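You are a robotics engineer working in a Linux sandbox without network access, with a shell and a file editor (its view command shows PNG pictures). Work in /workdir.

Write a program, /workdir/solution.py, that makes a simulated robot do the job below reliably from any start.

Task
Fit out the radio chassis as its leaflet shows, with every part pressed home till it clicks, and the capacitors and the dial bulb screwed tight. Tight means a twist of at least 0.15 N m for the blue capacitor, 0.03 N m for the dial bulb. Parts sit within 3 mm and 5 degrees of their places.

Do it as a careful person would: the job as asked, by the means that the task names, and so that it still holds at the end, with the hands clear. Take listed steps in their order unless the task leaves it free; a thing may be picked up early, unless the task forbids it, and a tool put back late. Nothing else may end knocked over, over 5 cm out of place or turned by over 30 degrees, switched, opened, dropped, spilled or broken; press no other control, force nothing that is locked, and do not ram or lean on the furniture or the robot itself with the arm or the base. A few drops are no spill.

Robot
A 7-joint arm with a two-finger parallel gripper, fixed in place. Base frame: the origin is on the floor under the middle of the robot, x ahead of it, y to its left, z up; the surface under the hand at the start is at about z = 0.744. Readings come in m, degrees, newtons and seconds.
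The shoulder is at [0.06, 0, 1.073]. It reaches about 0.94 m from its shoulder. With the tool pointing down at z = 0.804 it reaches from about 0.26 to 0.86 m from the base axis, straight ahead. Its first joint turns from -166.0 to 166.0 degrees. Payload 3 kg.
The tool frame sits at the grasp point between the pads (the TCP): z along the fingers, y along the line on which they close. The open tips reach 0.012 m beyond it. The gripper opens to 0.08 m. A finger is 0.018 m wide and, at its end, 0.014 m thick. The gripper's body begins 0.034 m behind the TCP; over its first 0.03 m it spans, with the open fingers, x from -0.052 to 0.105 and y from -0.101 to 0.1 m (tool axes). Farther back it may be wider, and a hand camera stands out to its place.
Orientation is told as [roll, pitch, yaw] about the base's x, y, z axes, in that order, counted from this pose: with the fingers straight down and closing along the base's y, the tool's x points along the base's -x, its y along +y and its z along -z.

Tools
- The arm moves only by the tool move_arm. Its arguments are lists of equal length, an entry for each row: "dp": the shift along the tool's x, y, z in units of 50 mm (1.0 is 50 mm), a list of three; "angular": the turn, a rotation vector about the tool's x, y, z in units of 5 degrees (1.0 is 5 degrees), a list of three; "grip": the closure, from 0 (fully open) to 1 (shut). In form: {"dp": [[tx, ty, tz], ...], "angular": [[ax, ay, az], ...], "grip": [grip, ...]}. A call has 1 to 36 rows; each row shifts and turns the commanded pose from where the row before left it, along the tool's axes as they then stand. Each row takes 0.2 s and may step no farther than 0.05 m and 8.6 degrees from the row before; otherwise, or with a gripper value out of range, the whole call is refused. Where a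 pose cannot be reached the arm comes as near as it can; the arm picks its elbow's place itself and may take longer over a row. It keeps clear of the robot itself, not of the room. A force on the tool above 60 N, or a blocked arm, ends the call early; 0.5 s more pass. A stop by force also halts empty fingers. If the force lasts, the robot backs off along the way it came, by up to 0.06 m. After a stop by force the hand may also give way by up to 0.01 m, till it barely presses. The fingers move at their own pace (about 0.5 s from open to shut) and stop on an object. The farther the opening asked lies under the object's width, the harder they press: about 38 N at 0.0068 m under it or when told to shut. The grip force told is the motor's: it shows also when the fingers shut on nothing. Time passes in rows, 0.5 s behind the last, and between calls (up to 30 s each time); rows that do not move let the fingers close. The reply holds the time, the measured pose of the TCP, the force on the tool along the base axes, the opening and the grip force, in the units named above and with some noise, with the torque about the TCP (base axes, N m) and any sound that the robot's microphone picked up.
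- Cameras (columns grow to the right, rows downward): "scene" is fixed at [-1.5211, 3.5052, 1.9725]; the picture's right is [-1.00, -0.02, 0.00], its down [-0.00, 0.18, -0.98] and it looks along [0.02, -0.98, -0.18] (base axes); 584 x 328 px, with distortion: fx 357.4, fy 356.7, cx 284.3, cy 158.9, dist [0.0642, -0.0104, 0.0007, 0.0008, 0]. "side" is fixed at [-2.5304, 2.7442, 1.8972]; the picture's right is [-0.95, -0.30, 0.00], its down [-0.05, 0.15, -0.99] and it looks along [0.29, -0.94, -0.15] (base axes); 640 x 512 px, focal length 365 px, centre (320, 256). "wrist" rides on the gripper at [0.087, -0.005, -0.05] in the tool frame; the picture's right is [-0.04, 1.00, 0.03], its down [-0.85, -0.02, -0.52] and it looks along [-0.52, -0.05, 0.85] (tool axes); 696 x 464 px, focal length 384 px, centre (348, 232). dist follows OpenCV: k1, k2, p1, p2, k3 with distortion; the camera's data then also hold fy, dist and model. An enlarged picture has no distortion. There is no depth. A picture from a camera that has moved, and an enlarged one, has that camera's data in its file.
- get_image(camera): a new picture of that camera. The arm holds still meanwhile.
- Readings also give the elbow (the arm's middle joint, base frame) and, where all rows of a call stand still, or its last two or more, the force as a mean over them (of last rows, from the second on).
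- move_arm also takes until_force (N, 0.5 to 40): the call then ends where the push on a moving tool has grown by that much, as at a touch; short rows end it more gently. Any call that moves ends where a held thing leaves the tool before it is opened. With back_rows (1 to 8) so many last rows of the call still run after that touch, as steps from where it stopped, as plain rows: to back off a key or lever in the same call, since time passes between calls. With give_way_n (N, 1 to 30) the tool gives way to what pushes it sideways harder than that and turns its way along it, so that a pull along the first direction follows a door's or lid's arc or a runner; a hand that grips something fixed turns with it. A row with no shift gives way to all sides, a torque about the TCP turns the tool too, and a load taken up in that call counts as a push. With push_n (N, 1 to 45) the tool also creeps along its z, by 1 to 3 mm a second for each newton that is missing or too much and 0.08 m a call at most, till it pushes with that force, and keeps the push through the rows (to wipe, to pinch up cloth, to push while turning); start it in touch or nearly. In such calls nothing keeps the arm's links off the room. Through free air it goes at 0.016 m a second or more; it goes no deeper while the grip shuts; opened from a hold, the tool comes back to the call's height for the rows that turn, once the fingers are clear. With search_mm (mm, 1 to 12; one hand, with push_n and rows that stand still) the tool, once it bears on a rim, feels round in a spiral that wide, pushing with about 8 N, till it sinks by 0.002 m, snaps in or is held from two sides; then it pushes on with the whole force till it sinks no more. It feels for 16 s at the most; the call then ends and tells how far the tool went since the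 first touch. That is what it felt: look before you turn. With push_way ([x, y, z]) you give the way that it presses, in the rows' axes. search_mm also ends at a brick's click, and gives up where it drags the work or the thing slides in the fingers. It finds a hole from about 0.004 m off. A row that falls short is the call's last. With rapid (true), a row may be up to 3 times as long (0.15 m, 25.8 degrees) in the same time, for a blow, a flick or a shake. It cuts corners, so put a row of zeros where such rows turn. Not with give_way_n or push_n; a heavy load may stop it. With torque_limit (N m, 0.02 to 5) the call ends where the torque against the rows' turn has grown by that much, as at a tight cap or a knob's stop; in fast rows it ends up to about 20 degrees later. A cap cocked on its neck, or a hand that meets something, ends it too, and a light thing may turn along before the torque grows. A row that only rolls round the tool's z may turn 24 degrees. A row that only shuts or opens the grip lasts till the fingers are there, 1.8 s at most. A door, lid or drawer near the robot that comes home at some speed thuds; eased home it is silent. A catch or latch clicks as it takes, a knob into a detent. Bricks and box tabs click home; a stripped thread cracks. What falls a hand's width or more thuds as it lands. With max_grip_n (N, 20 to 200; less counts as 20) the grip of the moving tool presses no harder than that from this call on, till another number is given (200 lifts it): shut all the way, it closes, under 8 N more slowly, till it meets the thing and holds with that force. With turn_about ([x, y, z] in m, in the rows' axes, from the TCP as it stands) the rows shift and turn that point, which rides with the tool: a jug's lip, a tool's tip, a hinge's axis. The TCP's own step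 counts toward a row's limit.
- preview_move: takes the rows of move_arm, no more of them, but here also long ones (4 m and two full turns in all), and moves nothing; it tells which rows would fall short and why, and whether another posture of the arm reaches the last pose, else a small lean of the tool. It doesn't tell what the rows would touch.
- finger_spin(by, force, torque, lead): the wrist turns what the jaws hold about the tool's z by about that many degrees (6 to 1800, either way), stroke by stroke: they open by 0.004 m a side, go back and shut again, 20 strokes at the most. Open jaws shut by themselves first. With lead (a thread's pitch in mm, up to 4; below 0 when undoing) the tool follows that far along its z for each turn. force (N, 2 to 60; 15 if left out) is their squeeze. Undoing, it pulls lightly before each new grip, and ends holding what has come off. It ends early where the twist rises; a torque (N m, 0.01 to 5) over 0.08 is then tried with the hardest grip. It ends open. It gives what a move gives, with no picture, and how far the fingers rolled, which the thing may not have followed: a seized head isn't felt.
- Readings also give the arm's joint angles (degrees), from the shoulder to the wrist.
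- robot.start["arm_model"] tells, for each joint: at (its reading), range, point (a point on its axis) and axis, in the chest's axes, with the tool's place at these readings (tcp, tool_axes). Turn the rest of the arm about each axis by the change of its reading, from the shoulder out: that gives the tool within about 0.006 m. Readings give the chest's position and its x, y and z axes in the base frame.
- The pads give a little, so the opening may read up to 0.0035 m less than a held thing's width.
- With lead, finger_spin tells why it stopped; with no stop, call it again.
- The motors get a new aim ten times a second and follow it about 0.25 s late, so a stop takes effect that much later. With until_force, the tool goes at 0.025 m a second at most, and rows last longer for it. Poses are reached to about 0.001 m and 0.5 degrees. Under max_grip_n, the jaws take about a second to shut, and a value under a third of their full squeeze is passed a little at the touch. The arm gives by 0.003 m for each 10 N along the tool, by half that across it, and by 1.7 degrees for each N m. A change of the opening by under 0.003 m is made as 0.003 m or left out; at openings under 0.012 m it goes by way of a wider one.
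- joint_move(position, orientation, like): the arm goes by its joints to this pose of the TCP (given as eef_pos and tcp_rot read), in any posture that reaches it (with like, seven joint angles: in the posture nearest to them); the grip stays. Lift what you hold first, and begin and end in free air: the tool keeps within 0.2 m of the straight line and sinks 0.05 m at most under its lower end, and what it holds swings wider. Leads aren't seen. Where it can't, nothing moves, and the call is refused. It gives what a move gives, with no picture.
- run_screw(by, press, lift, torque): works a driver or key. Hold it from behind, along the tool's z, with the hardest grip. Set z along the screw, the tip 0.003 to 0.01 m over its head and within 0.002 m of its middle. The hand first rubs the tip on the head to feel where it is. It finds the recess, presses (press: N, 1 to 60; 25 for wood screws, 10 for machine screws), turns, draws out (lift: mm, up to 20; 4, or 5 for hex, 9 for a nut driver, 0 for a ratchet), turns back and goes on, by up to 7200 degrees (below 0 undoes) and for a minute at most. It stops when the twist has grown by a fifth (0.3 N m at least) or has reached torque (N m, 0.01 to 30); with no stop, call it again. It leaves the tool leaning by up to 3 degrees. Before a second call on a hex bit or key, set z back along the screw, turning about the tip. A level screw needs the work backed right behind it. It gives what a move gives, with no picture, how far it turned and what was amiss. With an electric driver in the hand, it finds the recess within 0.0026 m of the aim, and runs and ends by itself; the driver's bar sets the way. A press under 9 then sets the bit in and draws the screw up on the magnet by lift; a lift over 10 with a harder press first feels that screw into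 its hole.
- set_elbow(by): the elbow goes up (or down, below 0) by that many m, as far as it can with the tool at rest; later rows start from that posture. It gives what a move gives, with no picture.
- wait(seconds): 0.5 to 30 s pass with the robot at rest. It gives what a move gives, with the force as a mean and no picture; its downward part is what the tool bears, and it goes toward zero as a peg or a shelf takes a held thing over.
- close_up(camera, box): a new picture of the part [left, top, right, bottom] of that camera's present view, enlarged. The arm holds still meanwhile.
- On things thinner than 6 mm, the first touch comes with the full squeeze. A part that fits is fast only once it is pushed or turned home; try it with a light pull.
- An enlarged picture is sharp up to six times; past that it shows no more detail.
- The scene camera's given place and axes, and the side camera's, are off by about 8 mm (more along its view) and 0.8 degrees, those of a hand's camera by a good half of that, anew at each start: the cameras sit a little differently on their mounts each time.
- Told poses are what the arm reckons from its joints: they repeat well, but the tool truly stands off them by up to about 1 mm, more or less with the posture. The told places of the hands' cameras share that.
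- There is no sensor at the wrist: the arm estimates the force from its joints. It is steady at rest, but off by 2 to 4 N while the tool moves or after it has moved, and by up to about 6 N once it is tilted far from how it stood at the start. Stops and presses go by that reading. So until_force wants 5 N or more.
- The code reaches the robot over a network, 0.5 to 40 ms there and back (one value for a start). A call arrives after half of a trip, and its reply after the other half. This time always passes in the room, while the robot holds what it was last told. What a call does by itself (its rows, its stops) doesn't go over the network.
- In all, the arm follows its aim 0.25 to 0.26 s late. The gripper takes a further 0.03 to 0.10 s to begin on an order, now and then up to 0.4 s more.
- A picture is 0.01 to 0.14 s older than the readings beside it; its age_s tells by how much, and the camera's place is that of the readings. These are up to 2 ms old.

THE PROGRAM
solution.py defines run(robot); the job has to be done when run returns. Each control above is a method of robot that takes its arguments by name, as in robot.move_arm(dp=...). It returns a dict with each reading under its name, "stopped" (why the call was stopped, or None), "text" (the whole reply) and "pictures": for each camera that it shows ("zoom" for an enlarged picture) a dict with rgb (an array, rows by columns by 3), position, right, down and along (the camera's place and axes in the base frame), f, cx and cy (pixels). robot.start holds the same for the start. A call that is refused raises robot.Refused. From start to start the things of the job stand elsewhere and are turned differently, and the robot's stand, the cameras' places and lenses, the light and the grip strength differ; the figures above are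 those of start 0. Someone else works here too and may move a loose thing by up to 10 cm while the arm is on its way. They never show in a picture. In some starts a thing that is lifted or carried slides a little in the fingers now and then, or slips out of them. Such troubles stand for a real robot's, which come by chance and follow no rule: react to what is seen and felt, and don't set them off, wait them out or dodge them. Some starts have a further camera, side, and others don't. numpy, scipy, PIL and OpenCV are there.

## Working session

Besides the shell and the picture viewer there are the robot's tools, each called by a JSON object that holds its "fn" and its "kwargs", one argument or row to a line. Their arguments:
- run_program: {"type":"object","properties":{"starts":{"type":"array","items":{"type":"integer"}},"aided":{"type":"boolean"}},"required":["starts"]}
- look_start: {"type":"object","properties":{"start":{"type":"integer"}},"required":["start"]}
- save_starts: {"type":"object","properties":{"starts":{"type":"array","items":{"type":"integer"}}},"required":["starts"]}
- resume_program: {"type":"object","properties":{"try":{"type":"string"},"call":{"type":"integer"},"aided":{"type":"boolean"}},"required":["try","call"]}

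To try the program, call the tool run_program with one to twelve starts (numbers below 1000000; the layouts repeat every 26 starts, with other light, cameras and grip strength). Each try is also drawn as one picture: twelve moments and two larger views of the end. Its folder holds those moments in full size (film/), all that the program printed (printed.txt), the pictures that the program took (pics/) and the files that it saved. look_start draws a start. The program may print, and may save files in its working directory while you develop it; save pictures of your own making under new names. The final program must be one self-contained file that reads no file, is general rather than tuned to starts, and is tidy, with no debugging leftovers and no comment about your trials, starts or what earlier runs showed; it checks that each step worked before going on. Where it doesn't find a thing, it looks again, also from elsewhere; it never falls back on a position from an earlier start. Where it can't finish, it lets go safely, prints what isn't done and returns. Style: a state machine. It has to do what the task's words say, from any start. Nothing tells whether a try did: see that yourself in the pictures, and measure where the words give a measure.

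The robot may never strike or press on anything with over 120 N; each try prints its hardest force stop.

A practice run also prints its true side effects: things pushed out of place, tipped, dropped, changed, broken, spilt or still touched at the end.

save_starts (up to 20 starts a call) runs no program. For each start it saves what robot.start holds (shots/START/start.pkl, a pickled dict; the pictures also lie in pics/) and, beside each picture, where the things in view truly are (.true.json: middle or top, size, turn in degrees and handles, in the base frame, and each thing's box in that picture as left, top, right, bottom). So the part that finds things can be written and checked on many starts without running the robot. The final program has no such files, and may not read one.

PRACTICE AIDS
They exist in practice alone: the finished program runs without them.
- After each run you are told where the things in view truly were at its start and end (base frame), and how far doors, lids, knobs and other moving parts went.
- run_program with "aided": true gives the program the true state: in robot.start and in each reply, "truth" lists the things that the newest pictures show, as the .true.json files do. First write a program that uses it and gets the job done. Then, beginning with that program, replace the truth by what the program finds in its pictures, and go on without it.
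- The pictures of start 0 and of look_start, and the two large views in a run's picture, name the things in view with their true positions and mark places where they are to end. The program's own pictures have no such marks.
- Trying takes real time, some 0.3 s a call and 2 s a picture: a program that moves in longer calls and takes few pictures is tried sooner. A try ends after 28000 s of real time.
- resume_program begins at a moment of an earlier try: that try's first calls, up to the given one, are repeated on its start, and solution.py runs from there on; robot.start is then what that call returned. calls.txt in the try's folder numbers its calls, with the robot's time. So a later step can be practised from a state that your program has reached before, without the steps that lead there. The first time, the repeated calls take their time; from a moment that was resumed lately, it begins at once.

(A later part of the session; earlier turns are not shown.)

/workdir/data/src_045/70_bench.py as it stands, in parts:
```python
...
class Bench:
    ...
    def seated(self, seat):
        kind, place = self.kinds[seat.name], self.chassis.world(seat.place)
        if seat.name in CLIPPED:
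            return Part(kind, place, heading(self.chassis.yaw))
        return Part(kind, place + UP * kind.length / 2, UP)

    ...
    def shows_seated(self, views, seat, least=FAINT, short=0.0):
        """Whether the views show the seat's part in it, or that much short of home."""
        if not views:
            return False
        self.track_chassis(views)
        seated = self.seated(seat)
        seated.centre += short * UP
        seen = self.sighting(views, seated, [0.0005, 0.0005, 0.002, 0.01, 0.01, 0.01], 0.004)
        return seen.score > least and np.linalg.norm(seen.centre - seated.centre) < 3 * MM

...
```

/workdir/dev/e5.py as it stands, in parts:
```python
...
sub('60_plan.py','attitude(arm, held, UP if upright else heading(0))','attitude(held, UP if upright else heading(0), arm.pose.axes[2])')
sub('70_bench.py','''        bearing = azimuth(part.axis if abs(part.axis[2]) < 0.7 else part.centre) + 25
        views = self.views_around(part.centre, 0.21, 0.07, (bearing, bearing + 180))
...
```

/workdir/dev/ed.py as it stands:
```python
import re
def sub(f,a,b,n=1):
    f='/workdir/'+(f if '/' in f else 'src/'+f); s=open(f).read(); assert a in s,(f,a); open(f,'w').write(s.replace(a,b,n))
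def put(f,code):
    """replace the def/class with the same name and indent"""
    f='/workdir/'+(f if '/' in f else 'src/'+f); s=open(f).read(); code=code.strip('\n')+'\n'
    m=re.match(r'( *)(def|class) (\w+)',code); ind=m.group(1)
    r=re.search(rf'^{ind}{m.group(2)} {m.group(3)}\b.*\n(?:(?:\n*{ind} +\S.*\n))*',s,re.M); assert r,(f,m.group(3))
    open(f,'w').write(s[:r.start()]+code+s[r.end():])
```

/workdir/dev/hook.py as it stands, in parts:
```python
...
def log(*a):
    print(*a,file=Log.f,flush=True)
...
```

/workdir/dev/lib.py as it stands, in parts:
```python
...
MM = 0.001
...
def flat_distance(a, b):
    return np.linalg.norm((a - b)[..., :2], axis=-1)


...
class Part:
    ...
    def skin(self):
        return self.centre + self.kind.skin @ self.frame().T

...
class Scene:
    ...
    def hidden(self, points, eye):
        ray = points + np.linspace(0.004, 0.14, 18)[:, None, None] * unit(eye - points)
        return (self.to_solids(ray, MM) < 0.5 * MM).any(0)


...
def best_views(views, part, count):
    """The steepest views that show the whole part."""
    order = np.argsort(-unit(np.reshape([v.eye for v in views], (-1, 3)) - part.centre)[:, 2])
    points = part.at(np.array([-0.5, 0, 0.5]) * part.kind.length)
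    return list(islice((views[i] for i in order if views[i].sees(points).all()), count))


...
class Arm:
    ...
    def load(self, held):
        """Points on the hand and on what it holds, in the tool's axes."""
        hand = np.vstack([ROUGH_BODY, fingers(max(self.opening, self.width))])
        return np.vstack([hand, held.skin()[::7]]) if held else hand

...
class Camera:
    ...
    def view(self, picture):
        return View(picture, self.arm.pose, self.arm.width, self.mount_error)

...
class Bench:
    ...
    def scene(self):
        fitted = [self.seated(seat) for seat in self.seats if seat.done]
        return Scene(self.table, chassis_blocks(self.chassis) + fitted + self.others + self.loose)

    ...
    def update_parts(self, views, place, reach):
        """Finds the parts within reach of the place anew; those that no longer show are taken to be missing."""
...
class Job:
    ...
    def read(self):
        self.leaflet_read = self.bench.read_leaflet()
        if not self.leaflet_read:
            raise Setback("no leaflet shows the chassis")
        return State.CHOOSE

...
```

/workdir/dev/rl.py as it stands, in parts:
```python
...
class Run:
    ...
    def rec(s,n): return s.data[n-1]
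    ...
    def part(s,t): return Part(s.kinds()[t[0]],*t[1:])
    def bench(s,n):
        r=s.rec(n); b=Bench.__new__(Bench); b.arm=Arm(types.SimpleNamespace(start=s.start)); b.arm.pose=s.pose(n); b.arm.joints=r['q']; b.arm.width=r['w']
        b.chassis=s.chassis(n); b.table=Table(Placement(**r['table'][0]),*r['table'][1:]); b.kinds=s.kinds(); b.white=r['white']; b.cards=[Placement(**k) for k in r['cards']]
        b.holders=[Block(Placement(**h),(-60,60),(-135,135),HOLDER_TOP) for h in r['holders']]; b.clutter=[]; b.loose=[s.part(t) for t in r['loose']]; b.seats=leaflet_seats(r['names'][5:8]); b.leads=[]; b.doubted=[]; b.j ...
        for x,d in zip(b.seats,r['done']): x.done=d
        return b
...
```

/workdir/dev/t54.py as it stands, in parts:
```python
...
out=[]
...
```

```bash
cd /workdir; sed -n '71,125p' runs/046_start216/log.txt | cut -c1-190 | grep -v "chassis True"; echo ...; sed -n '325,375p' runs/046_start216/log.txt | cut -c1-190
```

```text
[382s #240 p62 cpu41] MAKE_ROOM aerial rod
      #250 move_arm {} [ 647.2 -105.   836.3] F [-2.6, 0.4, 2.5] T [-0.07, -0.51, 0.11] w 0.0335 | mean force: [-2.58, 0.35, 2.75]
      #251 move_arm {'until_force': 30} [667.  -83.2 836. ] F [-9.9, -10.9, 5.3] T [-0.4, -0.85, 0.81] w 0.0337 | 
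[414s #260 p66 cpu42] INSPECT aerial rod
   saw glass valve s0.41 tilt 90 at [0.715 0.055 0.742]
   MISSING {'grey valve': 1}
[421s #266 p68 cpu47] INSPECT aerial rod
   saw aerial rod s0.57 tilt 89 at [ 0.738 -0.251  0.761]
   MISSING {'grey valve': 1}
   grasp aerial rod use0 c0.9 skew0 lean-0 roll0 at [ 0. -0.  6.] w9.4 open23 xyz [ 0.738 -0.251  0.761]
[434s #272 p70 cpu48] PICK aerial rod
   sight pick aerial rod s0.54 tilt 89 at [ 0.738 -0.251  0.761] off [-0.2  0.9  0. ]
      #279 move_arm {} [ 738.6 -251.8  765.8] F [-1.6, 0.1, -0.5] T [0.04, -0.08, 0.01] w 0.0081 | mean force: [-1.75, 0.18, -0.35]
[444s #280 p71 cpu48] INSERT aerial rod
      #281 move_arm {} [ 737.3 -250.5  868.7] F [-0.5, 0.1, 0.4] T [0.06, -0.17, -0.13] w 0.0 | heard: thud / stopped in row 4: the held thing left the tool; the commanded pose is now the me
   !! SETBACK stopped in row 4: the held thing left the tool; the commanded pose is now the measured one [ 0.737 -0.251  0.869] [ -30.   45.   12.   82.  -10.   54. -104.]
[446s #281 p71 cpu48] RECOVER aerial rod
[449s #283 p71 cpu48] RETAKE aerial rod
   sight retake aerial rod s0.07 tilt 90 at [0.661 0.108 0.829] off [ 0.3 -0.1 -0.5]
   sight retake aerial rod s0.08 tilt 90 at [0.661 0.109 0.83 ] off [ 0.2  0.1 -4. ]
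[461s #292 p74 cpu48] SEARCH aerial rod
   MISSING {'grey valve': 1}
[474s #304 p78 cpu50] INSPECT aerial rod
   saw aerial rod s0.57 tilt 90 at [ 0.741 -0.268  0.754]
   MISSING {'grey valve': 1}
   grasp aerial rod use0 c5.1 skew0 lean-0 roll-0 at [-0. -0. 11.] w9.4 open16 xyz [ 0.741 -0.268  0.754]
[482s #310 p80 cpu51] PICK aerial rod
   sight pick aerial rod s0.53 tilt 90 at [ 0.741 -0.268  0.754] off [ 0.  -0.3 -0. ]
      #316 move_arm {'until_force': 7} [ 741.1 -268.4  776.3] F [-2.4, 0.9, 1.4] T [0.02, -0.03, 0.08] w 0.0159 | stopped in row 6: UF
   !! SETBACK the hand met something [ 0.741 -0.268  0.776] [-22.  56.   1.  77.  -2.  48. -34.]
[489s #316 p81 cpu51] RECOVER aerial rod
[491s #317 p81 cpu51] INSPECT aerial rod
   saw aerial rod s0.57 tilt 90 at [ 0.742 -0.268  0.753]
   MISSING {'grey valve': 1}
   grasp aerial rod use0 c10.0 skew0 lean20 roll-0 at [ 5.  0. 12.] w9.4 open16 xyz [ 0.742 -0.268  0.753]
[498s #323 p83 cpu52] PICK aerial rod
   sight pick aerial rod s0.59 tilt 90 at [ 0.743 -0.268  0.753] off [1.4 0.3 0.3]
      #329 move_arm {'until_force': 7} [ 742.2 -269.3  777.1] F [-2.0, 0.4, 1.4] T [0.16, -0.25, 0.06] w 0.0159 | stopped in row 6: UF
   !! SETBACK the hand met something [ 0.742 -0.269  0.777] [-33.  52.  12.  93.   9.  21. -49.]
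[508s #329 p84 cpu52] RECOVER aerial rod
[510s #330 p84 cpu52] INSPECT aerial rod
   saw aerial rod s0.56 tilt 90 at [ 0.742 -0.268  0.753]
   MISSING {'grey valve': 1}
   grasp aerial rod use2 c11.4 skew0 lean20 roll-0 at [39.  0. -1.] w9.4 open23 xyz [ 0.742 -0.268  0.753]
[517s #336 p86 cpu53] PICK aerial rod
   sight pick aerial rod s0.60 tilt 90 at [ 0.743 -0.269  0.753] off [ 0.4 -0.4  0.2]
      #343 move_arm {} [ 778.7 -258.8  765.4] F [-1.0, 1.7, 1.9] T [-0.15, -0.01, -0.08] w 0.0081 | mean force: [-1.12, 1.77, 1.57]
[528s #344 p87 cpu53] SET_DOWN aerial rod
[548s #353 p87 cpu53] INSPECT aerial rod
   saw aerial rod s0.63 tilt 90 at [0.364 0.502 0.739]
   MISSING {'grey valve': 1}
...
   saw glass valve s0.26 tilt 0 at [ 0.398 -0.308  0.763]
   grasp glass valve use0 c0.6 skew-0 lean90 roll0 at [-0.  0. 18.] w19.5 open33 xyz [ 0.398 -0.308  0.763]
[1310s #750 p157 cpu89] PICK glass valve
   sight pick glass valve s0.36 tilt 0 at [ 0.398 -0.308  0.762] off [ 0.3 -0.1 -0.1]
      #757 move_arm {} [ 397.2 -308.1  779.8] F [-2.9, 0.4, 0.4] T [0.03, -0.3, -0.05] w 0.0181 | mean force: [-2.88, 0.31, 0.42]
[1322s #758 p158 cpu89] INSERT glass valve
   held glass valve s0.55 tilt 1 at [0.541 0.126 0.853] | prior glass valve s0.26 tilt 0 at [0.541 0.126 0.853] slid 0.3
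   chassis True moved [-0.   0.1 -0.1] 0.1 err []
   held glass valve s0.56 tilt 0 at [0.54  0.126 0.826] | prior glass valve s0.55 tilt 0 at [0.54  0.126 0.826] slid 0.3
   chassis True moved [-0.2  0.1 -0.1] -0.04 err []
      #769 move_arm {'until_force': 7} [541.2 126.  831.5] F [-1.8, -0.1, 3.6] T [0.03, -0.36, 0.09] w 0.0181 | stopped in row 10: UF
   short 6.2 aside [0.5 0.2]
[1335s #769 p160 cpu89] PRESS glass valve
      #770 move_arm {'push_n': 10} [540.4 126.1 829.3] F [-3.1, 0.4, 6.8] T [-0.01, -0.24, 0.21] w 0.0181 | mean force: [-3.63, 0.88, 7.94]
      #771 move_arm {'push_n': 18} [540.1 126.  824.5] F [-3.9, -0.8, 18.6] T [0.27, -0.17, 0.22] w 0.0181 | mean force: [-2.93, 0.08, 13.07] / heard: snap
      #772 move_arm {'until_force': 7} [540.2 126.1 824.6] F [-0.8, -1.3, 0.9] T [0.2, -0.3, 0.25] w 0.0181 | stopped in row 2: UF
[1341s #774 p160 cpu89] CHECK glass valve
   chassis True moved [-0.  -0.1  0.1] 0.04 err []
   sight check glass valve s0.41 tilt 0 at [0.54  0.126 0.804] off [ 0.3  0.1 -4. ]
   chassis True moved [ 0.2 -0.1  0.2] -0.03 err []
   sight check glass valve s0.48 tilt 0 at [0.54  0.126 0.804] off [ 0.3  0.2 -3.9]
   !! SETBACK the part is not seen in its seat [0.605 0.113 0.949] [-21.  26.  36. 104. -11.  77. -53.]
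[1354s #785 p164 cpu90] RECOVER glass valve
[1354s #785 p164 cpu90] RETAKE glass valve
   chassis True moved [-0.  -0.1 -0.3] -0.02 err []
   sight retake glass valve s0.48 tilt 0 at [0.541 0.126 0.804] off [ 0.5  0.3 -3.4]
   chassis True moved [-0.   0.1  0. ] 0.03 err []
   sight retake glass valve s0.47 tilt 0 at [0.541 0.126 0.805] off [ 0.6  0.1 -3.2]
[1377s #803 p170 cpu90] SEARCH glass valve
   MISSING {'glass valve': 1}
[1390s #815 p174 cpu91] SEARCH glass valve
   MISSING {'glass valve': 1}
[1403s #827 p178 cpu94] INSPECT glass valve
   saw glass valve s0.35 tilt 93 at [0.761 0.139 0.743]
   MISSING {'glass valve': 1}
   grasp glass valve use2 c14.8 skew15 lean-21 roll6 at [-4.  0. 11.] w24.9 open39 xyz [0.761 0.139 0.743]
[1412s #833 p180 cpu96] PICK glass valve
   sight pick glass valve s0.42 tilt 93 at [0.761 0.138 0.743] off [ 0.2 -0.9  0. ]
      #840 move_arm {} [758.7 138.1 755.2] F [-2.0, 1.9, 2.1] T [-0.22, -0.32, 0.13] w 0.0179 | mean force: [-1.91, 1.72, 1.88]
[1426s #841 p181 cpu96] SET_DOWN glass valve
      #845 move_arm {'until_force': 7} [361.6 501.  759.8] F [-0.3, -1.1, 1.6] T [0.22, -0.23, 0.21] w 0.0175 | stopped in row 11: UF
[1440s #847 p181 cpu96] INSPECT glass valve
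   saw glass valve s0.34 tilt 91 at [0.364 0.506 0.741]
   MISSING {'glass valve': 1}
   grasp glass valve use1 c4.0 skew0 lean45 roll0 at [ 2.  0. 19.] w19.4 open33 xyz [0.364 0.506 0.741]
[1447s #854 p183 cpu97] PICK glass valve
   sight pick glass valve s0.36 tilt 91 at [0.363 0.505 0.741] off [-1.1 -0.5 -0. ]
      #861 move_arm {} [348.7 504.8 752.4] F [-1.7, 1.8, 1.4] T [-0.19, 0.16, 0.02] w 0.0179 | mean force: [-1.76, 1.78, 1.3]
[1462s #862 p184 cpu98] SET_DOWN glass valve
   held glass valve s0.58 tilt 0 at [0.363 0.352 0.822] | prior glass valve s0.34 tilt 0 at [0.363 0.353 0.821] slid 0.9
      #869 move_arm {'until_force': 7} [373.9 350.7 776.7] F [-0.8, -0.6, -0.2] T [0.17, -0.17, 0.06] w 0.0177 | stopped in row 13: UF
```

```bash
cd /workdir && sed -n '376,470p' runs/046_start216/log.txt | cut -c1-170 | grep -v "chassis True\|MISSING\|push_n\|sight pick" | head -62; python3 - <<'E'
import re,glob,numpy as np,collections
D=collections.defaultdict(list)
for f in glob.glob('/workdir/runs/04[0-356]*/log.txt'):
    for m in re.finditer(r'sight (check|review) (.*?) s(\d\S+).*off \[(.*?)\]',open(f).read()):
        o=np.array(m.group(4).split(),float); D[m.group(2),m.group(1)].append((o[2],np.hypot(*o[:2]),float(m.group(3))))
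for k in sorted(D):
    a=np.array(D[k]); print(k,len(a),'z',np.sort(a[:,0])[[0,1,2,-3,-2,-1]],'xy',a[:,1].max().round(1),'s',np.sort(a[:,2])[:3])
E
```

```text
[1476s #871 p185 cpu98] INSPECT glass valve
   saw glass valve s0.22 tilt 0 at [0.365 0.353 0.763]
   grasp glass valve use0 c0.5 skew-0 lean90 roll-0 at [-0.  0. 18.] w19.5 open33 xyz [0.365 0.353 0.763]
[1486s #878 p187 cpu99] PICK glass valve
      #885 move_arm {} [364.7 351.7 780.5] F [-1.5, 1.1, 0.2] T [-0.18, -0.27, 0.18] w 0.0181 | mean force: [-1.51, 1.0, 0.16]
[1496s #886 p188 cpu99] INSERT glass valve
      #888 move_arm {} [539.7 124.6 864.1] F [-2.9, 1.7, -0.6] T [-0.23, -0.22, 0.13] w 0.0181 | heard: pop
   held glass valve s0.55 tilt 0 at [0.54  0.126 0.847] | prior glass valve s0.22 tilt 0 at [0.54  0.125 0.846] slid 0.4
   held glass valve s0.58 tilt 0 at [0.54  0.126 0.826] | prior glass valve s0.55 tilt 0 at [0.54  0.127 0.826] slid 0.3
      #897 move_arm {'until_force': 7} [539.6 126.1 832.8] F [-0.7, 0.5, 4.4] T [0.0, -0.22, -0.03] w 0.0181 | stopped in row 10: UF
   short 6.8 aside [0.6 0.7]
[1508s #897 p190 cpu99] PRESS glass valve
[1514s #902 p190 cpu99] CHECK glass valve
   sight check glass valve s0.41 tilt 0 at [0.54  0.126 0.807] off [ 0.   0.1 -0.8]
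[1515s #904 p191 cpu104] INSPECT glass valve
   saw glass valve s0.48 tilt 91 at [0.714 0.055 0.744]
   saw glass valve s0.71 tilt 90 at [0.635 0.125 0.789]
[1527s #911 p193 cpu109] MAKE_ROOM glass valve
      #921 move_arm {} [666.2 -84.5 836.2] F [-4.6, -0.2, 0.7] T [-0.3, -0.36, -0.19] w 0.0335 | mean force: [-3.69, 0.27, 1.57]
      #922 move_arm {'until_force': 30} [ 673.7 -120.6  836.3] F [-6.4, 14.2, 3.9] T [0.22, -0.38, -0.37] w 0.0337 | 
[1558s #930 p197 cpu110] INSPECT glass valve
   saw glass valve s0.54 tilt 93 at [0.587 0.102 0.785]
   grasp glass valve use2 c15.5 skew-45 lean2 roll-5 at [-2. -2. 11.] w44.1 open58 xyz [0.587 0.102 0.785]
[1563s #936 p199 cpu113] PICK glass valve
      #943 move_arm {} [588.2 103.9 795.6] F [-1.6, -1.8, -0.5] T [0.29, -0.23, -0.07] w 0.0177 | mean force: [-1.77, -1.96, -0.61]
[1580s #944 p200 cpu113] SET_DOWN glass valve
      #948 move_arm {'until_force': 7} [ 396.  -336.1  759.4] F [-0.6, 1.1, 1.3] T [-0.2, -0.33, 0.14] w 0.0177 | stopped in row 10: UF
[1593s #950 p200 cpu113] INSPECT glass valve
   saw glass valve s0.40 tilt 91 at [ 0.381 -0.339  0.743]
   grasp glass valve use1 c3.4 skew-0 lean45 roll-0 at [ 4. -0. 17.] w19.4 open33 xyz [ 0.381 -0.339  0.743]
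[1601s #957 p202 cpu117] PICK glass valve
      #964 move_arm {} [ 395.  -338.8  751.7] F [1.6, 0.8, 0.4] T [0.06, -0.02, 0.1] w 0.0179 | mean force: [1.77, 0.74, 0.41]
[1614s #965 p203 cpu117] SET_DOWN glass valve
   held glass valve s0.53 tilt 1 at [ 0.398 -0.308  0.821] | prior glass valve s0.40 tilt 0 at [ 0.397 -0.308  0.822] slid 1.3
      #971 move_arm {'until_force': 7} [ 389.9 -312.   778.2] F [-0.4, 1.0, 2.6] T [-0.07, 0.12, -0.07] w 0.0178 | stopped in row 13: UF
[1627s #973 p204 cpu117] INSPECT glass valve
   saw glass valve s0.26 tilt 0 at [ 0.397 -0.308  0.763]
   grasp glass valve use0 c0.5 skew0 lean90 roll0 at [-0.  0. 18.] w19.5 open33 xyz [ 0.397 -0.308  0.763]
[1637s #980 p206 cpu118] PICK glass valve
      #987 move_arm {} [ 396.4 -307.3  781. ] F [-1.1, 0.5, 1.0] T [-0.2, -0.17, 0.02] w 0.0182 | mean force: [-1.32, 0.53, 1.13]
[1648s #988 p207 cpu118] INSERT glass valve
   held glass valve s0.57 tilt 1 at [ 0.552 -0.028  0.848] | prior glass valve s0.26 tilt 0 at [ 0.551 -0.028  0.848] slid 0.9
   held glass valve s0.56 tilt 0 at [ 0.552 -0.028  0.827] | prior glass valve s0.57 tilt 0 at [ 0.552 -0.028  0.827] slid 0.4
      #999 move_arm {'until_force': 7} [552.3 -28.7 831. ] F [-0.5, 0.2, 2.5] T [-0.02, 0.14, 0.04] w 0.0181 | stopped in row 11: UF
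   short 5.2 aside [ 0.5 -0.8]
[1660s #999 p209 cpu119] PRESS glass valve
      #1002 move_arm {'until_force': 7} [552.1 -28.6 825.9] F [1.7, 0.3, 0.5] T [-0.04, 0.11, 0.09] w 0.0181 | stopped in row 2: UF
[1666s #1004 p209 cpu119] CHECK glass valve
   sight check glass valve s0.45 tilt 0 at [ 0.553 -0.028  0.807] off [ 0.3 -0.2 -1.3]
[1667s #1006 p210 cpu121] INSPECT glass valve
   saw glass valve s0.70 tilt 85 at [0.646 0.065 0.788]
   !! SETBACK the hand does not get at the glass valve [0.727 0.071 0.888] [ -0.  35.  10.  96. -20.  54. -66.]
[1679s #1014 p212 cpu125] RECOVER glass valve
[1685s #1015 p212 cpu128] INSPECT glass valve
   saw glass valve s0.40 tilt 91 at [0.718 0.054 0.745]
[1694s #1021 p214 cpu130] MAKE_ROOM glass valve
      #1031 move_arm {} [ 673.9 -120.   836. ] F [-2.5, 0.6, 3.8] T [-0.54, -0.09, -0.22] w 0.0335 | mean force: [-2.35, 0.09, 3.69]
      #1032 move_arm {'until_force': 30} [ 614.9 -107.   836.1] F [8.8, -2.7, 2.2] T [-0.45, 0.38, -1.26] w 0.0338 | 
[1723s #1040 p218 cpu131] INSPECT glass valve
   saw glass valve s0.38 tilt 91 at [0.719 0.054 0.742]
[1730s #1046 p220 cpu132] INSPECT glass valve
   saw screening can s0.61 tilt 90 at [ 0.425 -0.139  0.75 ]
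('aerial rod', 'check') 44 z [-0.6 -0.5 -0.4  1.2  1.5  1.6] xy 0.4 s [0.5  0.51 0.52]
('aerial rod', 'review') 33 z [-1.2 -1.1 -1.   0.3  0.5  0.8] xy 0.5 s [0.5  0.53 0.55]
('capacitor', 'check') 86 z [-0.7 -0.7 -0.7  0.1  0.1  0.1] xy 0.4 s [0.53 0.54 0.6 ]
('capacitor', 'review') 66 z [-1.1 -1.  -0.9  0.6  0.6  0.6] xy 0.4 s [0.33 0.35 0.36]
('coil', 'check') 81 z [-0.5 -0.5 -0.4  0.3  0.3  0.9] xy 0.6 s [0.55 0.55 0.56]
('coil', 'review') 66 z [-1.5 -1.5 -1.3 -0.1 -0.1  0.1] xy 0.6 s [0.36 0.37 0.37]
('dial bulb', 'check') 46 z [-0.6 -0.5 -0.5  0.5  0.6  0.6] xy 0.3 s [0.32 0.32 0.34]
('dial bulb', 'review') 33 z [-0.7 -0.2 -0.2  0.7  0.7  0.9] xy 0.3 s [0.37 0.41 0.41]
('fuse', 'check') 44 z [-0.6 -0.5 -0.4  1.2  1.5  1.6] xy 0.4 s [0.43 0.44 0.46]
('fuse', 'review') 33 z [-1.3 -0.7 -0.6  1.   1.3  1.4] xy 0.6 s [0.34 0.35 0.35]
('glass valve', 'check') 128 z [-4.  -3.9 -1.7  0.4  0.5  0.8] xy 0.6 s [0.34 0.36 0.36]
('gold valve', 'check') 42 z [-1.3 -0.9 -0.9 -0.1 -0.1  1.1] xy 0.5 s [0.36 0.44 0.48]
('gold valve', 'review') 34 z [-3.2 -2.9 -2.7 -0.7 -0.6 -0.1] xy 0.5 s [0.31 0.33 0.33]
('grey valve', 'check') 42 z [-1.2 -0.9 -0.9 -0.   0.1  0.5] xy 0.6 s [0.38 0.38 0.41]
('grey valve', 'review') 33 z [-1.9 -1.9 -1.6 -0.4 -0.3 -0.2] xy 0.9 s [0.35 0.39 0.41]
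('red valve', 'check') 42 z [-1.4 -1.2 -1.1  0.1  0.1  1.1] xy 0.5 s [0.31 0.36 0.39]
('red valve', 'review') 33 z [-2.3 -2.2 -2.2 -1.1 -1.  -0. ] xy 0.6 s [0.31 0.31 0.36]
('screening can', 'check') 117 z [-1.3 -1.3 -1.3 -0.2 -0.1  0.3] xy 0.5 s [0.5  0.51 0.51]
('screening can', 'review') 99 z [-1.1 -1.  -0.9  0.4  0.5  0.6] xy 0.5 s [0.44 0.47 0.47]
```

```bash
cd /workdir/dev && export OMP_NUM_THREADS=1 && python3 - <<'E'
from ed import *
sub('70_bench.py',"return seen.score > least and np.linalg.norm(seen.centre - seated.centre) < 3 * MM",
"aside, above = flat_distance(seen.centre, seated.centre), seen.centre[2] - seated.centre[2]\n        return seen.score > least and max(aside, above) < 3 * MM")
E
cat > t72.py <<'E'
import re,glob,numpy as np,collections
for f in sorted(glob.glob('/workdir/runs/04[1-356]*/log.txt')):
    s=open(f).read(); out=[]
    for m in re.finditer(r"#\d+ move_arm [^\[\n]*\[(.*?)\].*\n   short (\S+).*\n\[.*PRESS screening can\n((?:      #.*\n)*)",s):
        z0=float(m.group(1).split()[2])-float(m.group(2)); L=re.findall(r"push_n': (\d+)\} \[(.*?)\](.*)",m.group(3))
        if not L: out.append('-'); continue
        click='snap' in m.group(3); sh=[float(l[1].split()[2])-z0 for l in L]
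        before=sh[-2] if click and len(sh)>1 else sh[min(1,len(sh)-1)]
        out.append(f"{'C' if click else 'x'}{L[-1][0]}({before:.1f}>{sh[-1]:.1f})")
    print(f.split('/')[3][4:].replace('start',''),int(f.split('/')[3].split('start')[1])%26,*out)
E
python3 t72.py | sort -k2 -n | cut -c1-170; sed -n '62,70p' ../runs/046_start216/log.txt | cut -c1-150; sed -n 3,4p ../runs/046_start216/log.txt | cut -c1-500
```

```text
130 0 - - -
208 0 C26(0.0>-1.0) C41(0.0>-0.9)
131 1 - -
209 1 x18(2.0>2.0) C26(0.5>-0.6) C26(0.7>-0.4)
132 2 x18(2.8>2.8) C34(0.3>-0.6) C41(0.6>-0.6) C41(0.7>-0.4)
210 2 C18(0.8>-0.2) C41(0.5>-0.6) C34(0.9>-0.2)
133 3 x18(2.1>2.1) C18(0.4>-0.4) C18(0.8>-0.2) C10(-0.2>-0.2)
211 3
134 4 x18(2.9>2.9) C34(0.7>-0.3) C18(0.7>-0.3)
212 4 C10(-0.7>-0.7) C18(0.2>-0.8) C10(-0.2>-0.2)
135 5 C26(0.0>-0.9) x26(-0.4>-0.4) C18(0.8>0.0) C26(0.9>0.1)
213 5 x18(2.0>2.0) C41(0.1>-1.0) C41(-0.6>-1.4) C41(-0.2>-1.0)
136 6 x18(2.7>2.7) C34(0.3>-0.7) C41(0.2>-0.7) C26(1.2>-0.1)
214 6 x26(-0.4>-0.5) x26(0.6>-0.1) x45(-0.9>-1.0) C41(-0.5>-1.0) C41(0.6>-0.7) C34(0.2>-1.3)
137 7
163 7 C34(0.9>0.0)
215 7 x26(-0.4>-0.4)
138 8 C41(0.2>-1.1) x26(-0.7>-0.8) C34(0.5>-0.7) C41(0.4>-1.3)
216 8 C18(0.6>-0.3) C26(0.4>-0.5) C10(-0.5>-0.5)
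139 9 C10(0.0>0.0) C10(0.3>0.3) C10(-0.4>-0.4)
141 11 x18(2.9>2.9) - - -
142 12
168 12 x41(0.0>-0.2) C26(0.2>-0.9) x18(3.1>3.1) C18(1.0>-0.1) C18(0.6>-0.3)
220 12 C26(0.9>0.0) C34(0.8>-0.3)
143 13 x26(-0.2>-0.2) C26(1.1>0.0) C41(0.5>-0.4)
221 13 x18(2.5>2.5) C18(0.6>-0.4) C26(0.7>-0.3) C26(0.8>-0.7)
145 15 - - -
148 18
174 18 x18(2.6>2.6) C10(-0.4>-0.4) C10(-0.4>-0.4) C26(0.5>-0.4)
149 19 C41(0.8>-0.1) C41(0.3>-0.6) C34(0.7>-0.4)
20 20 x26(-0.8>-0.8) - x26(-0.3>-0.3) C10(-0.2>-0.2) -
21 21 C18(0.7>0.0) x26(-0.6>-0.6) C18(0.9>-0.1) C18(1.1>0.1)
22 22
74 22 C34(0.0>-1.0) C34(0.5>-0.5) C41(0.2>-0.7)
23 23 C18(0.9>-0.2) C18(1.2>0.0) C18(1.1>-0.1)
102 24 C34(0.7>-0.2) x18(2.0>2.0) C26(0.5>-0.5) C34(0.7>-0.4)
128 24 C10(0.0>0.0) - C10(-0.0>-0.0)
24 24
76 24
25 25 C18(0.9>-0.2)
[364s #225 p59 cpu32] PRESS fuse
      #226 move_arm {'push_n': 10} [586.9  98.4 810.5] F [-3.8, -1.5, 10.6] T [0.17, 0.02, 0.02] w 0.0078 | mean force: [-3.56, -1.47, 9.75]
      #227 move_arm {'push_n': 18} [586.7  98.6 807. ] F [-2.3, -1.5, 14.5] T [0.01, 0.02, 0.06] w 0.0078 | mean force: [-2.81, -1.41, 14.37] / heard:
[370s #230 p59 cpu32] CHECK fuse
   chassis True moved [ 0.3  0.2 -0. ] 0.04 err []
   sight check fuse s0.55 tilt 90 at [0.587 0.099 0.793] off [-0.1  0.   0.4]
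[371s #232 p60 cpu34] INSPECT aerial rod
   saw glass valve s0.60 tilt 95 at [0.621 0.089 0.793]
   MISSING {'grey valve': 1}
   MISSING {'grey valve': 1}
   found [('screening can', 0.65), ('screening can', 0.59), ('screening can', 0.55), ('dial bulb', 0.63), ('capacitor', 0.52), ('capacitor', 0.48), ('coil', 0.46), ('gold valve', 0.44), ('aerial rod', 0.52), ('red valve', 0.4), ('fuse', 0.49), ('coil', 0.36), ('glass valve', 0.33), ('glass valve', 0.3), ('glass valve', 0.29)] scale 0.9367175221035823
```

```bash
cd /workdir && grep -n "def verify" -A75 src/42_search.py | cut -c1-130; cd dev; export OMP_NUM_THREADS=1; python3 rl.py 046_start216 61 62 63 193
```

```text
126:def verify(views, part, white, scene):
127-    """The part fitted to the views, with a score for both its outline and its colours; a lone view counts less."""
128-    views = best_views(views, part, 5)
129-    if not views:
130-        return replace(part, score=0.0)
131-    spread, reaches = [0.004, 0.004, 0.002, 0.05, 0.05, 0.15], (0.005, 0.002)
132-    if abs(part.axis[2]) > 0.95:
133-        spread = [0.004, 0.004, 0.0002, 0.01, 0.01, 0]
134-    elif scene.height(part.centre) > 0.045:  # on the chassis, it may lie propped on a socket
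135-        spread, reaches = [0.004, 0.004, 0.006, 0.3, 0.3, 0.15], (0.007, 0.005, 0.002)
136-    fitted = fit_part(views, part, np.diag(spread), reaches, scene.hidden)
137-    trust = 1 if len(views) > 1 else 0.55
138-    return replace(fitted, score=trust * fitted.score * colour_match(views, fitted, white, scene.hidden))
139-
140-
141-def overlap(a, b):
142-    return (np.linalg.norm(a.centre - b.centre) < 0.1
143-            and min(a.distance(np.vstack([b.skin(), b.centre])).min(), b.distance(a.skin()).min()) < -3 * MM)
144-
145-
146-def twins(part, others):
147-    """Those of the others that are of the part's kind and about at its place."""
148-    return [other for other in others if other.kind is part.kind and overlap(part, other)]
149-
150-
151-def apart(a, b):
152-    """The greater of the distances between the two parts' ends."""
153-    ends = np.array([-0.5, 0.5]) * a.kind.length
154-    return np.linalg.norm(a.at(ends) - b.at(ends * np.sign(a.axis @ b.axis)), axis=1).max()
155-
156-
157-def has_flat_top(kind):
158-    return kind.radius_at(kind.length / 2 - MM) > 8 * MM
159-
160-
161-def can_rest(part):
162-    return part.axis[2] > -0.7 or has_flat_top(part.kind)
163-
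164-
165-def is_known(part, expected):
166-    return any(other.score > CLEAR and apart(part, other) < 5 * MM for other in twins(part, expected))
167-
168-
169-def rate_parts(layers, kinds, counts, white, scene, expected=()):
170-    """Parts of the counted kinds that the layers' views may show; faintly will do where one was clearly known to be."""
171-    candidates = {name: [] for name in counts}
172-    for part in filter(can_rest, propose_parts(layers, [kinds[name] for name in candidates], scene)):
173-        part.score *= colour_match(best_views(layers.views, part, 3)[::2], part, white)
174-        candidates[part.kind.name].append(part)
175-    likely = [part for name, parts in candidates.items()
176-              for part in sorted(parts, key=lambda p: -p.score)[:6 + 6 * counts[name]] if part.score > 0.08]
177-    likely += filter(can_rest, (replace(part, axis=end * part.axis) for part in expected for end in (1, -1)))
178-    fitted = [verify(layers.views, part, white, scene) for part in likely if scene.to_solids(part.centre) > 2 * MM]
179-    return [part for part in fitted
180-            if part.score > (FAINT if is_known(part, expected) else FAIR - 0.05 * abs(part.axis[2]))
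181-            and not any(overlap(part, other) for other in scene.parts)]
182-
183-
184-def select_parts(rated, counts, likelihood):
185-    """The likeliest of the rated parts that leave each other room, at most so many of each kind."""
186-    found = []
187-    for part in sorted(rated, key=likelihood, reverse=True):
188-        wanted = sum(other.kind is part.kind for other in found) < counts[part.kind.name]
189-        if wanted and not any(overlap(part, other) for other in found):
190-            found.append(part)
191-    return found
```

View /workdir/pics/m.png

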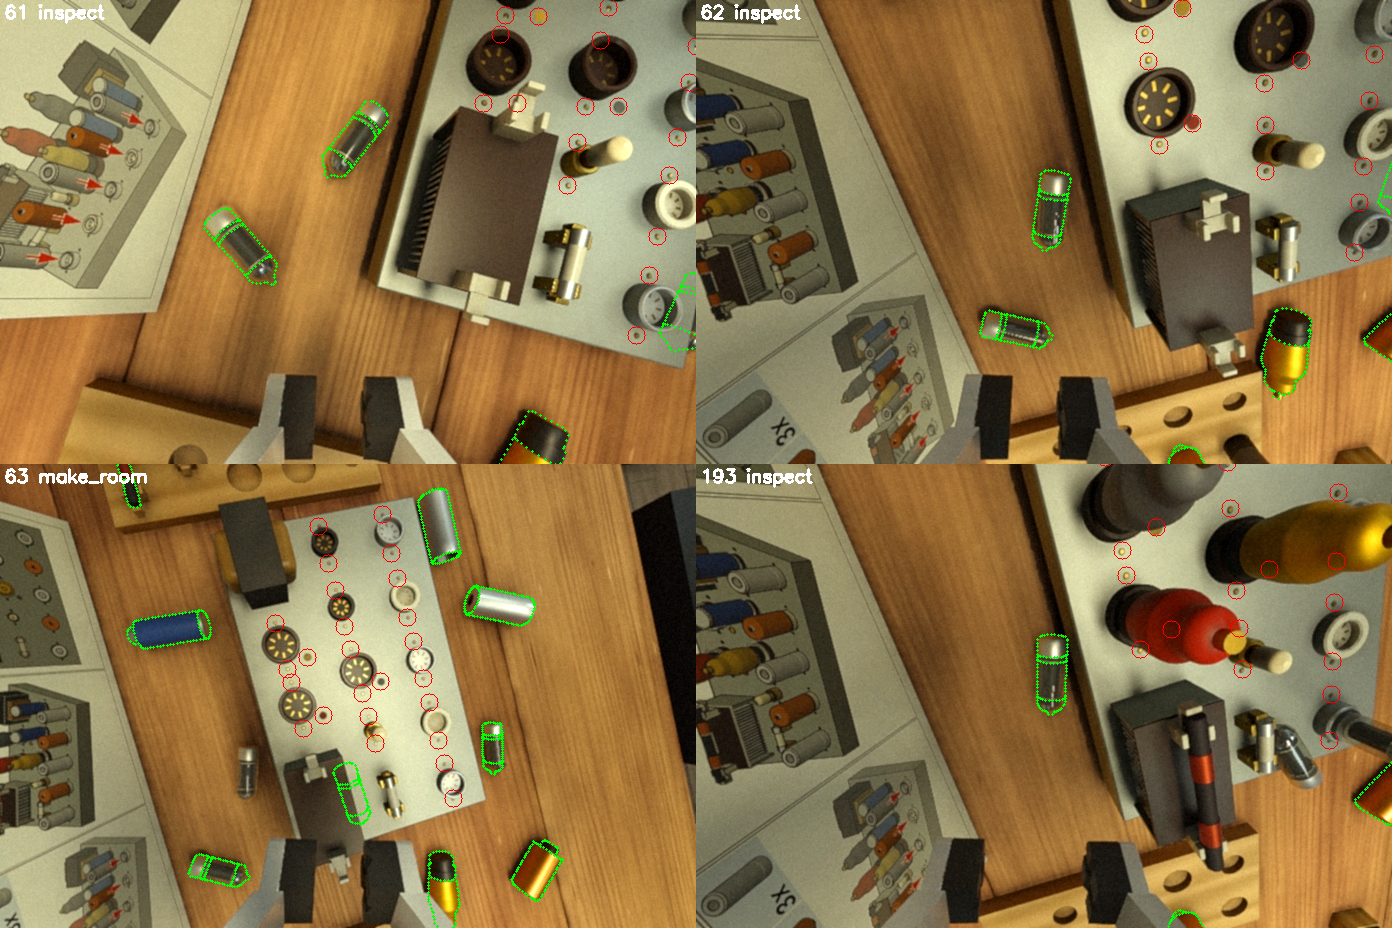

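```bash
cd /workdir; grep -n "^def fit_part" -A100 src/30_parts.py | cut -c1-130 | cut -d- -f2-; grep -n "def best_views" -A14 src/42_search.py; grep -n "class Clutter" -A40 src/42_search.py | cut -d- -f2-
```

```text
180:def fit_part(views, part, moves, reaches, hidden=nothing_hidden):
    """The part, shifted and turned by about the given moves, so that its outline lies on the views' edges."""
    x, fitted = np.zeros(len(moves)), part
    for reach in reaches:
        offsets, strength, slopes, sides, size = map(
            np.concatenate, zip(*(edges_near(v, fitted, reach, moves, hidden) for v in views)))
        offsets += (slopes @ x)[:, None]
        weight, finest = sides.sum(1), np.hypot(0.7 * size, 0.25 * MM)
        for width in np.geomspace(reach / 1.5, reach / 12, 12):
            blur = np.maximum(width, finest)
            match = strength * np.exp(-0.5 * ((offsets - (slopes @ x)[:, None]) / blur[:, None]) ** 2)
            total = (match ** 2).sum(1) + 1e-12
            weighted = slopes.T * (weight * total / (total + 0.2) / np.hypot(blur / 2, 2 * finest) ** 2)
            x = np.linalg.solve(weighted @ slopes + np.eye(len(x)), weighted @ ((match ** 2 * offsets).sum(1) / total))
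        shift, twist = np.split(x @ moves, 2)
        overall = match.max(1) @ weight / (weight.sum() + 5)
        score = 1 / np.mean((sides.sum(0) + 4) / (match.max(1) @ sides + 4 * overall + 1e-9))
        fitted = Part(part.kind, part.centre + shift, spin(twist) @ part.axis, score)
    return fitted


def colour_match(views, part, white, hidden=nothing_hidden):
    """From 0 to 1: how well the views show the colours of the part's bands on its skin."""
    kind, points = part.kind, part.skin()
    normals = kind.skin_normals @ part.frame().T
    matches = areas = np.zeros(kind.skin_band.max() + 1)
    for view in views:
        to_eye = unit(view.eye - points)
        facing = (to_eye * normals).sum(1)
        seen = np.flatnonzero(facing > 0.2)
        seen = seen[view.sees(points[seen]) & ~hidden(points[seen], view.eye)]
        tones = kind.skin_tones[seen]
        tones[(kind.skin_mirrors & (2 * facing * normals[:, 2] < to_eye[:, 2]))[seen]] = COLOURS["mirrored wood"]
        off = view.tone(view.project(points[seen])) - [view.lightness, *white[1:]] - tones[:, 0]
        off[:, 0] = 1.25 * (off[:, 0] - 0.6 * off[:, 0].sum() / (len(off) + 1))
        match = 1 / (1 + (((off / tones[:, 1]) ** 2).sum(1) / 7) ** 2)
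        matches = matches + np.bincount(kind.skin_band[seen], (facing[seen] - 0.2) * match, len(areas))
        areas = areas + np.bincount(kind.skin_band[seen], facing[seen] - 0.2, len(areas))
    return float(np.exp(np.average(np.log(matches / (areas + 1e-9) + 0.03), weights=np.sqrt(areas) + 1e-9)))


def fit_held(view, tool, part, hidden):
    """The part as it now lies between the pads; it has slid or swung only if that explains the view clearly better."""
    view = copy(view)
    view.clear = np.full_like(view.clear, 255)
    moves = np.kron(np.eye(2), tool.axes.T)
    moves[4, :3] = np.cross(tool.axes[:, 1], part.centre - tool.position)
    aside, better = (0.003, 1.5) if angle_between(tool.axes[:, 2], -UP) > 30 else (0.0007, 1.17)
    firm = moves * np.array([0.0004, 0.001, 0.0007, 0.012, 0.005, 0.003])[:, None]
    loose = moves * np.array([aside, 0.001, 0.004, 0.012, 0.04, 0.003])[:, None]
    stayed = fit_part([view], part, firm, (0.002, 0.001), hidden)
    starts = [replace(part, centre=part.centre - sunk * MM * UP + swung * moves[4, :3],
                      axis=spin(swung * moves[4, 3:]) @ part.axis)
              for sunk, swung in ((0, 0), (4, 0), (-4, 0), (8, 0), (12, 0), (0, 0.12), (0, -0.12))]
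    slid = max((fit_part([view], start, loose, (0.004, 0.002, 0.001), hidden) for start in starts),
               key=lambda p: p.score)
    return slid if slid.score > max(better * stayed.score, 0.35) else stayed
119:def best_views(views, part, count):
120-    """The steepest views that show the whole part."""
121-    order = np.argsort(-unit(np.reshape([v.eye for v in views], (-1, 3)) - part.centre)[:, 2])
122-    points = part.at(np.array([-0.5, 0, 0.5]) * part.kind.length)
123-    return list(islice((views[i] for i in order if views[i].sees(points).all()), count))
124-
125-
126-def verify(views, part, white, scene):
127-    """The part fitted to the views, with a score for both its outline and its colours; a lone view counts less."""
128-    views = best_views(views, part, 5)
129-    if not views:
130-        return replace(part, score=0.0)
131-    spread, reaches = [0.004, 0.004, 0.002, 0.05, 0.05, 0.15], (0.005, 0.002)
132-    if abs(part.axis[2]) > 0.95:
133-        spread = [0.004, 0.004, 0.0002, 0.01, 0.01, 0]
56:class Clutter:
    """Whatever else rises from the table, as one solid."""
    LEVELS = np.arange(0, 0.046, 0.004)

    def __init__(self, layers, scene):
        self.grid, points = layers.grid, layers.grid.points()
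        best = np.argmax([layers.agreement(level) + (0.08 if level == 0 else -level) for level in self.LEVELS], 0)
        heights = self.LEVELS[cv2.medianBlur(best.astype(np.uint8), 5)]
        known = scene.to_solids(points + 0.01 * UP, 0.02) < 0.012
        raised = (heights > 0.006) & ~known & (scene.table.margins(points).min(-1) > 0.04)
        disc = cv2.getStructuringElement(cv2.MORPH_ELLIPSE, (7, 7))
        patches = ndimage.label(ndimage.binary_opening(ndimage.binary_fill_holes(raised), disc))[0]
        raised = ndimage.binary_erosion((patches > 0) & (np.bincount(patches.ravel())[patches] > 90))
        raised[0, 0] = True
        aside, nearest = ndimage.distance_transform_edt(~raised, return_indices=True)
        self.aside = self.grid.step * np.float32(aside - ndimage.distance_transform_edt(raised))
        self.tops = np.float32(ndimage.maximum_filter(heights * raised, 5)[tuple(nearest)] + 2 * MM)
        low, high = points.min((0, 1)), points.max((0, 1)) + UP * self.tops.max()
        self.centre, self.extent = (high + low) / 2, (high - low) / 2

    def distance(self, points):
        cells = tuple(np.clip(np.round(c).astype(int), 0, n - 1)
                      for c, n in zip(self.grid.cell(points), self.grid.shape))
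        return corner_distance(self.aside[cells], points[:, 2] - self.grid.corner[2] - self.tops[cells])


def resting_ways(kind):
    """For each way to rest: the top that bears the part, the heights of its middle and of its clearest outline,
    and that outline's radius if the part stands."""
    ways = [(top, floor * kind.mm + kind.radius, floor * kind.mm + kind.radius, None)
            for top, floor in ((0, 0), (HOLDER_TOP, HOLDER_TOP), (PLATE_TOP, PLATE_TOP + 4))]
    if kind.name in CLIPPED:
        return ways + [(HOLDER_TOP, CRADLE_AXIS * kind.mm, CRADLE_AXIS * kind.mm, None)]
    shoulder, radius = kind.profile[kind.profile[:, 1] > 0.95 * kind.radius][-1]
    for top, floor in ((0, 0), (HOLDER_TOP, HOLE_FLOOR), (HOLDER_TOP, HOLDER_TOP)):
        middle = floor * kind.mm + kind.length / 2
        ways.append((top, middle, middle + shoulder, radius))
    return ways


def propose_parts(layers, kinds, scene):
```

```bash
cd /workdir/dev && export OMP_NUM_THREADS=1 && python3 - <<'E'
from ed import *
sub('42_search.py','''"""The part fitted to the views, with a score for both its outline and its colours; a lone view counts less."""''',
'''"""The part fitted to the views, with a score for its outline and its colours, less if little of it is in sight."""''')
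sub('42_search.py',"""    trust = 1 if len(views) > 1 else 0.55
""","""    in_sight = sum(1 - scene.hidden(fitted.skin()[::17], view.eye).mean() for view in views)
    trust = min(1 if len(views) > 1 else 0.55, (in_sight / 0.8) ** 2)
""")
E
./build.sh -; cat > t73.py <<'E'
from rl import *
import lib
def insight(views,p,scene): return sum(1-scene.hidden(p.skin()[::17],v.eye).mean() for v in best_views(views,p,5))
R=Run('046_start216')
for a in (61,192,211):
    b=R.bench(a); V=[R.view(a),R.view(a+1)]; part=R.part(R.rec(a)['part']); vf=lib.verify
    def v2(views,p,w,sc):
        r=vf(views,p,w,sc); i=insight(views,r,sc)
        if r.score/min(1,(i/.8)**2+1e-9)>0.22: print('   ',r.kind.name,r.centre,round(r.score,2),round(i,2))
        return r
    lib.verify=v2; b.update_parts(V,part.centre,0.075); lib.verify=vf
    print(a,[(p.kind.name,p.centre,round(p.score,2)) for p in b.just_seen])
# true parts: in_sight at the inspections that led to a pick
low=[]
for d in sorted(glob.glob('/workdir/runs/04[1-356]*_start*')):
    R=Run(d)
    for n in range(3,len(R.data)+1):
        if R.rec(n)['state']=='pick' and R.rec(n-1)['state']=='inspect' and R.rec(n-2)['state']=='inspect':
            b=R.bench(n); p=R.part(R.rec(n)['part']); b.loose=[q for q in b.loose if flat_distance(q.centre,p.centre)>0.075]; sc=b.scene
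            eyes=[np.array(json.load(open(R.files[k-1][:-4]+'.json'))['position']) for k in (n-1,n-2)]
            low.append((round(sum(1-sc.hidden(p.skin()[::17],e).mean() for e in eyes),2),d[-12:],n,p.kind.name,round(p.score,2)))
print(len(low)); [print(*l) for l in sorted(low)[:10]]
E
python3 t73.py 2>&1 | cut -c1-200 | head -50
```

```text
    glass valve [0.712  0.0552 0.7434] 0.41 2.0
    glass valve [0.712  0.0544 0.7422] 0.23 2.0
    glass valve [0.6211 0.0891 0.7932] 0.06 0.25
    glass valve [0.6198 0.0872 0.7911] 0.05 0.28
    glass valve [0.6177 0.0992 0.7889] 0.04 0.22
    glass valve [0.712  0.0548 0.7424] 0.37 2.0
    glass valve [0.7114 0.0536 0.7403] 0.24 2.0
61 [('glass valve', array([0.712 , 0.0552, 0.7434]), np.float64(0.41))]
    glass valve [0.7137 0.0547 0.7435] 0.48 2.0
    glass valve [0.7133 0.0535 0.7438] 0.31 2.0
    glass valve [0.6349 0.1254 0.7892] 0.01 0.11
    glass valve [0.6345 0.1281 0.7886] 0.01 0.11
    glass valve [0.6342 0.0873 0.7853] 0.06 0.33
    glass valve [0.7136 0.0547 0.7434] 0.47 2.0
    glass valve [0.713  0.0529 0.7424] 0.32 2.0
192 [('glass valve', array([0.7137, 0.0547, 0.7435]), np.float64(0.48))]
    glass valve [0.7184 0.0543 0.7435] 0.47 2.0
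    glass valve [0.7184 0.053  0.7437] 0.29 2.0
    glass valve [0.6458 0.0652 0.7877] 0.01 0.08
    glass valve [0.6474 0.0943 0.7931] 0.05 0.22
    glass valve [0.6513 0.0853 0.8022] 0.1 0.39
    glass valve [0.6501 0.0849 0.799 ] 0.03 0.28
    glass valve [ 0.8104 -0.0356  0.7595] 0.05 0
    glass valve [0.718  0.0545 0.7436] 0.41 1.78
    glass valve [0.7169 0.0532 0.7441] 0.25 1.83
211 [('glass valve', array([0.7184, 0.0543, 0.7435]), np.float64(0.47))]
1401
1.67 041_start130 140 glass valve 0.33
1.67 041_start136 127 glass valve 0.36
1.67 041_start143 125 glass valve 0.44
1.67 042_start133 125 glass valve 0.39
1.67 042_start149 122 glass valve 0.38
1.67 045_start221 125 glass valve 0.41
1.67 046_start208 142 glass valve 0.31
1.67 046_start214 138 glass valve 0.4
1.69 /043_start21 224 screening can 0.61
1.7 /043_start23 41 dial bulb 0.29
```

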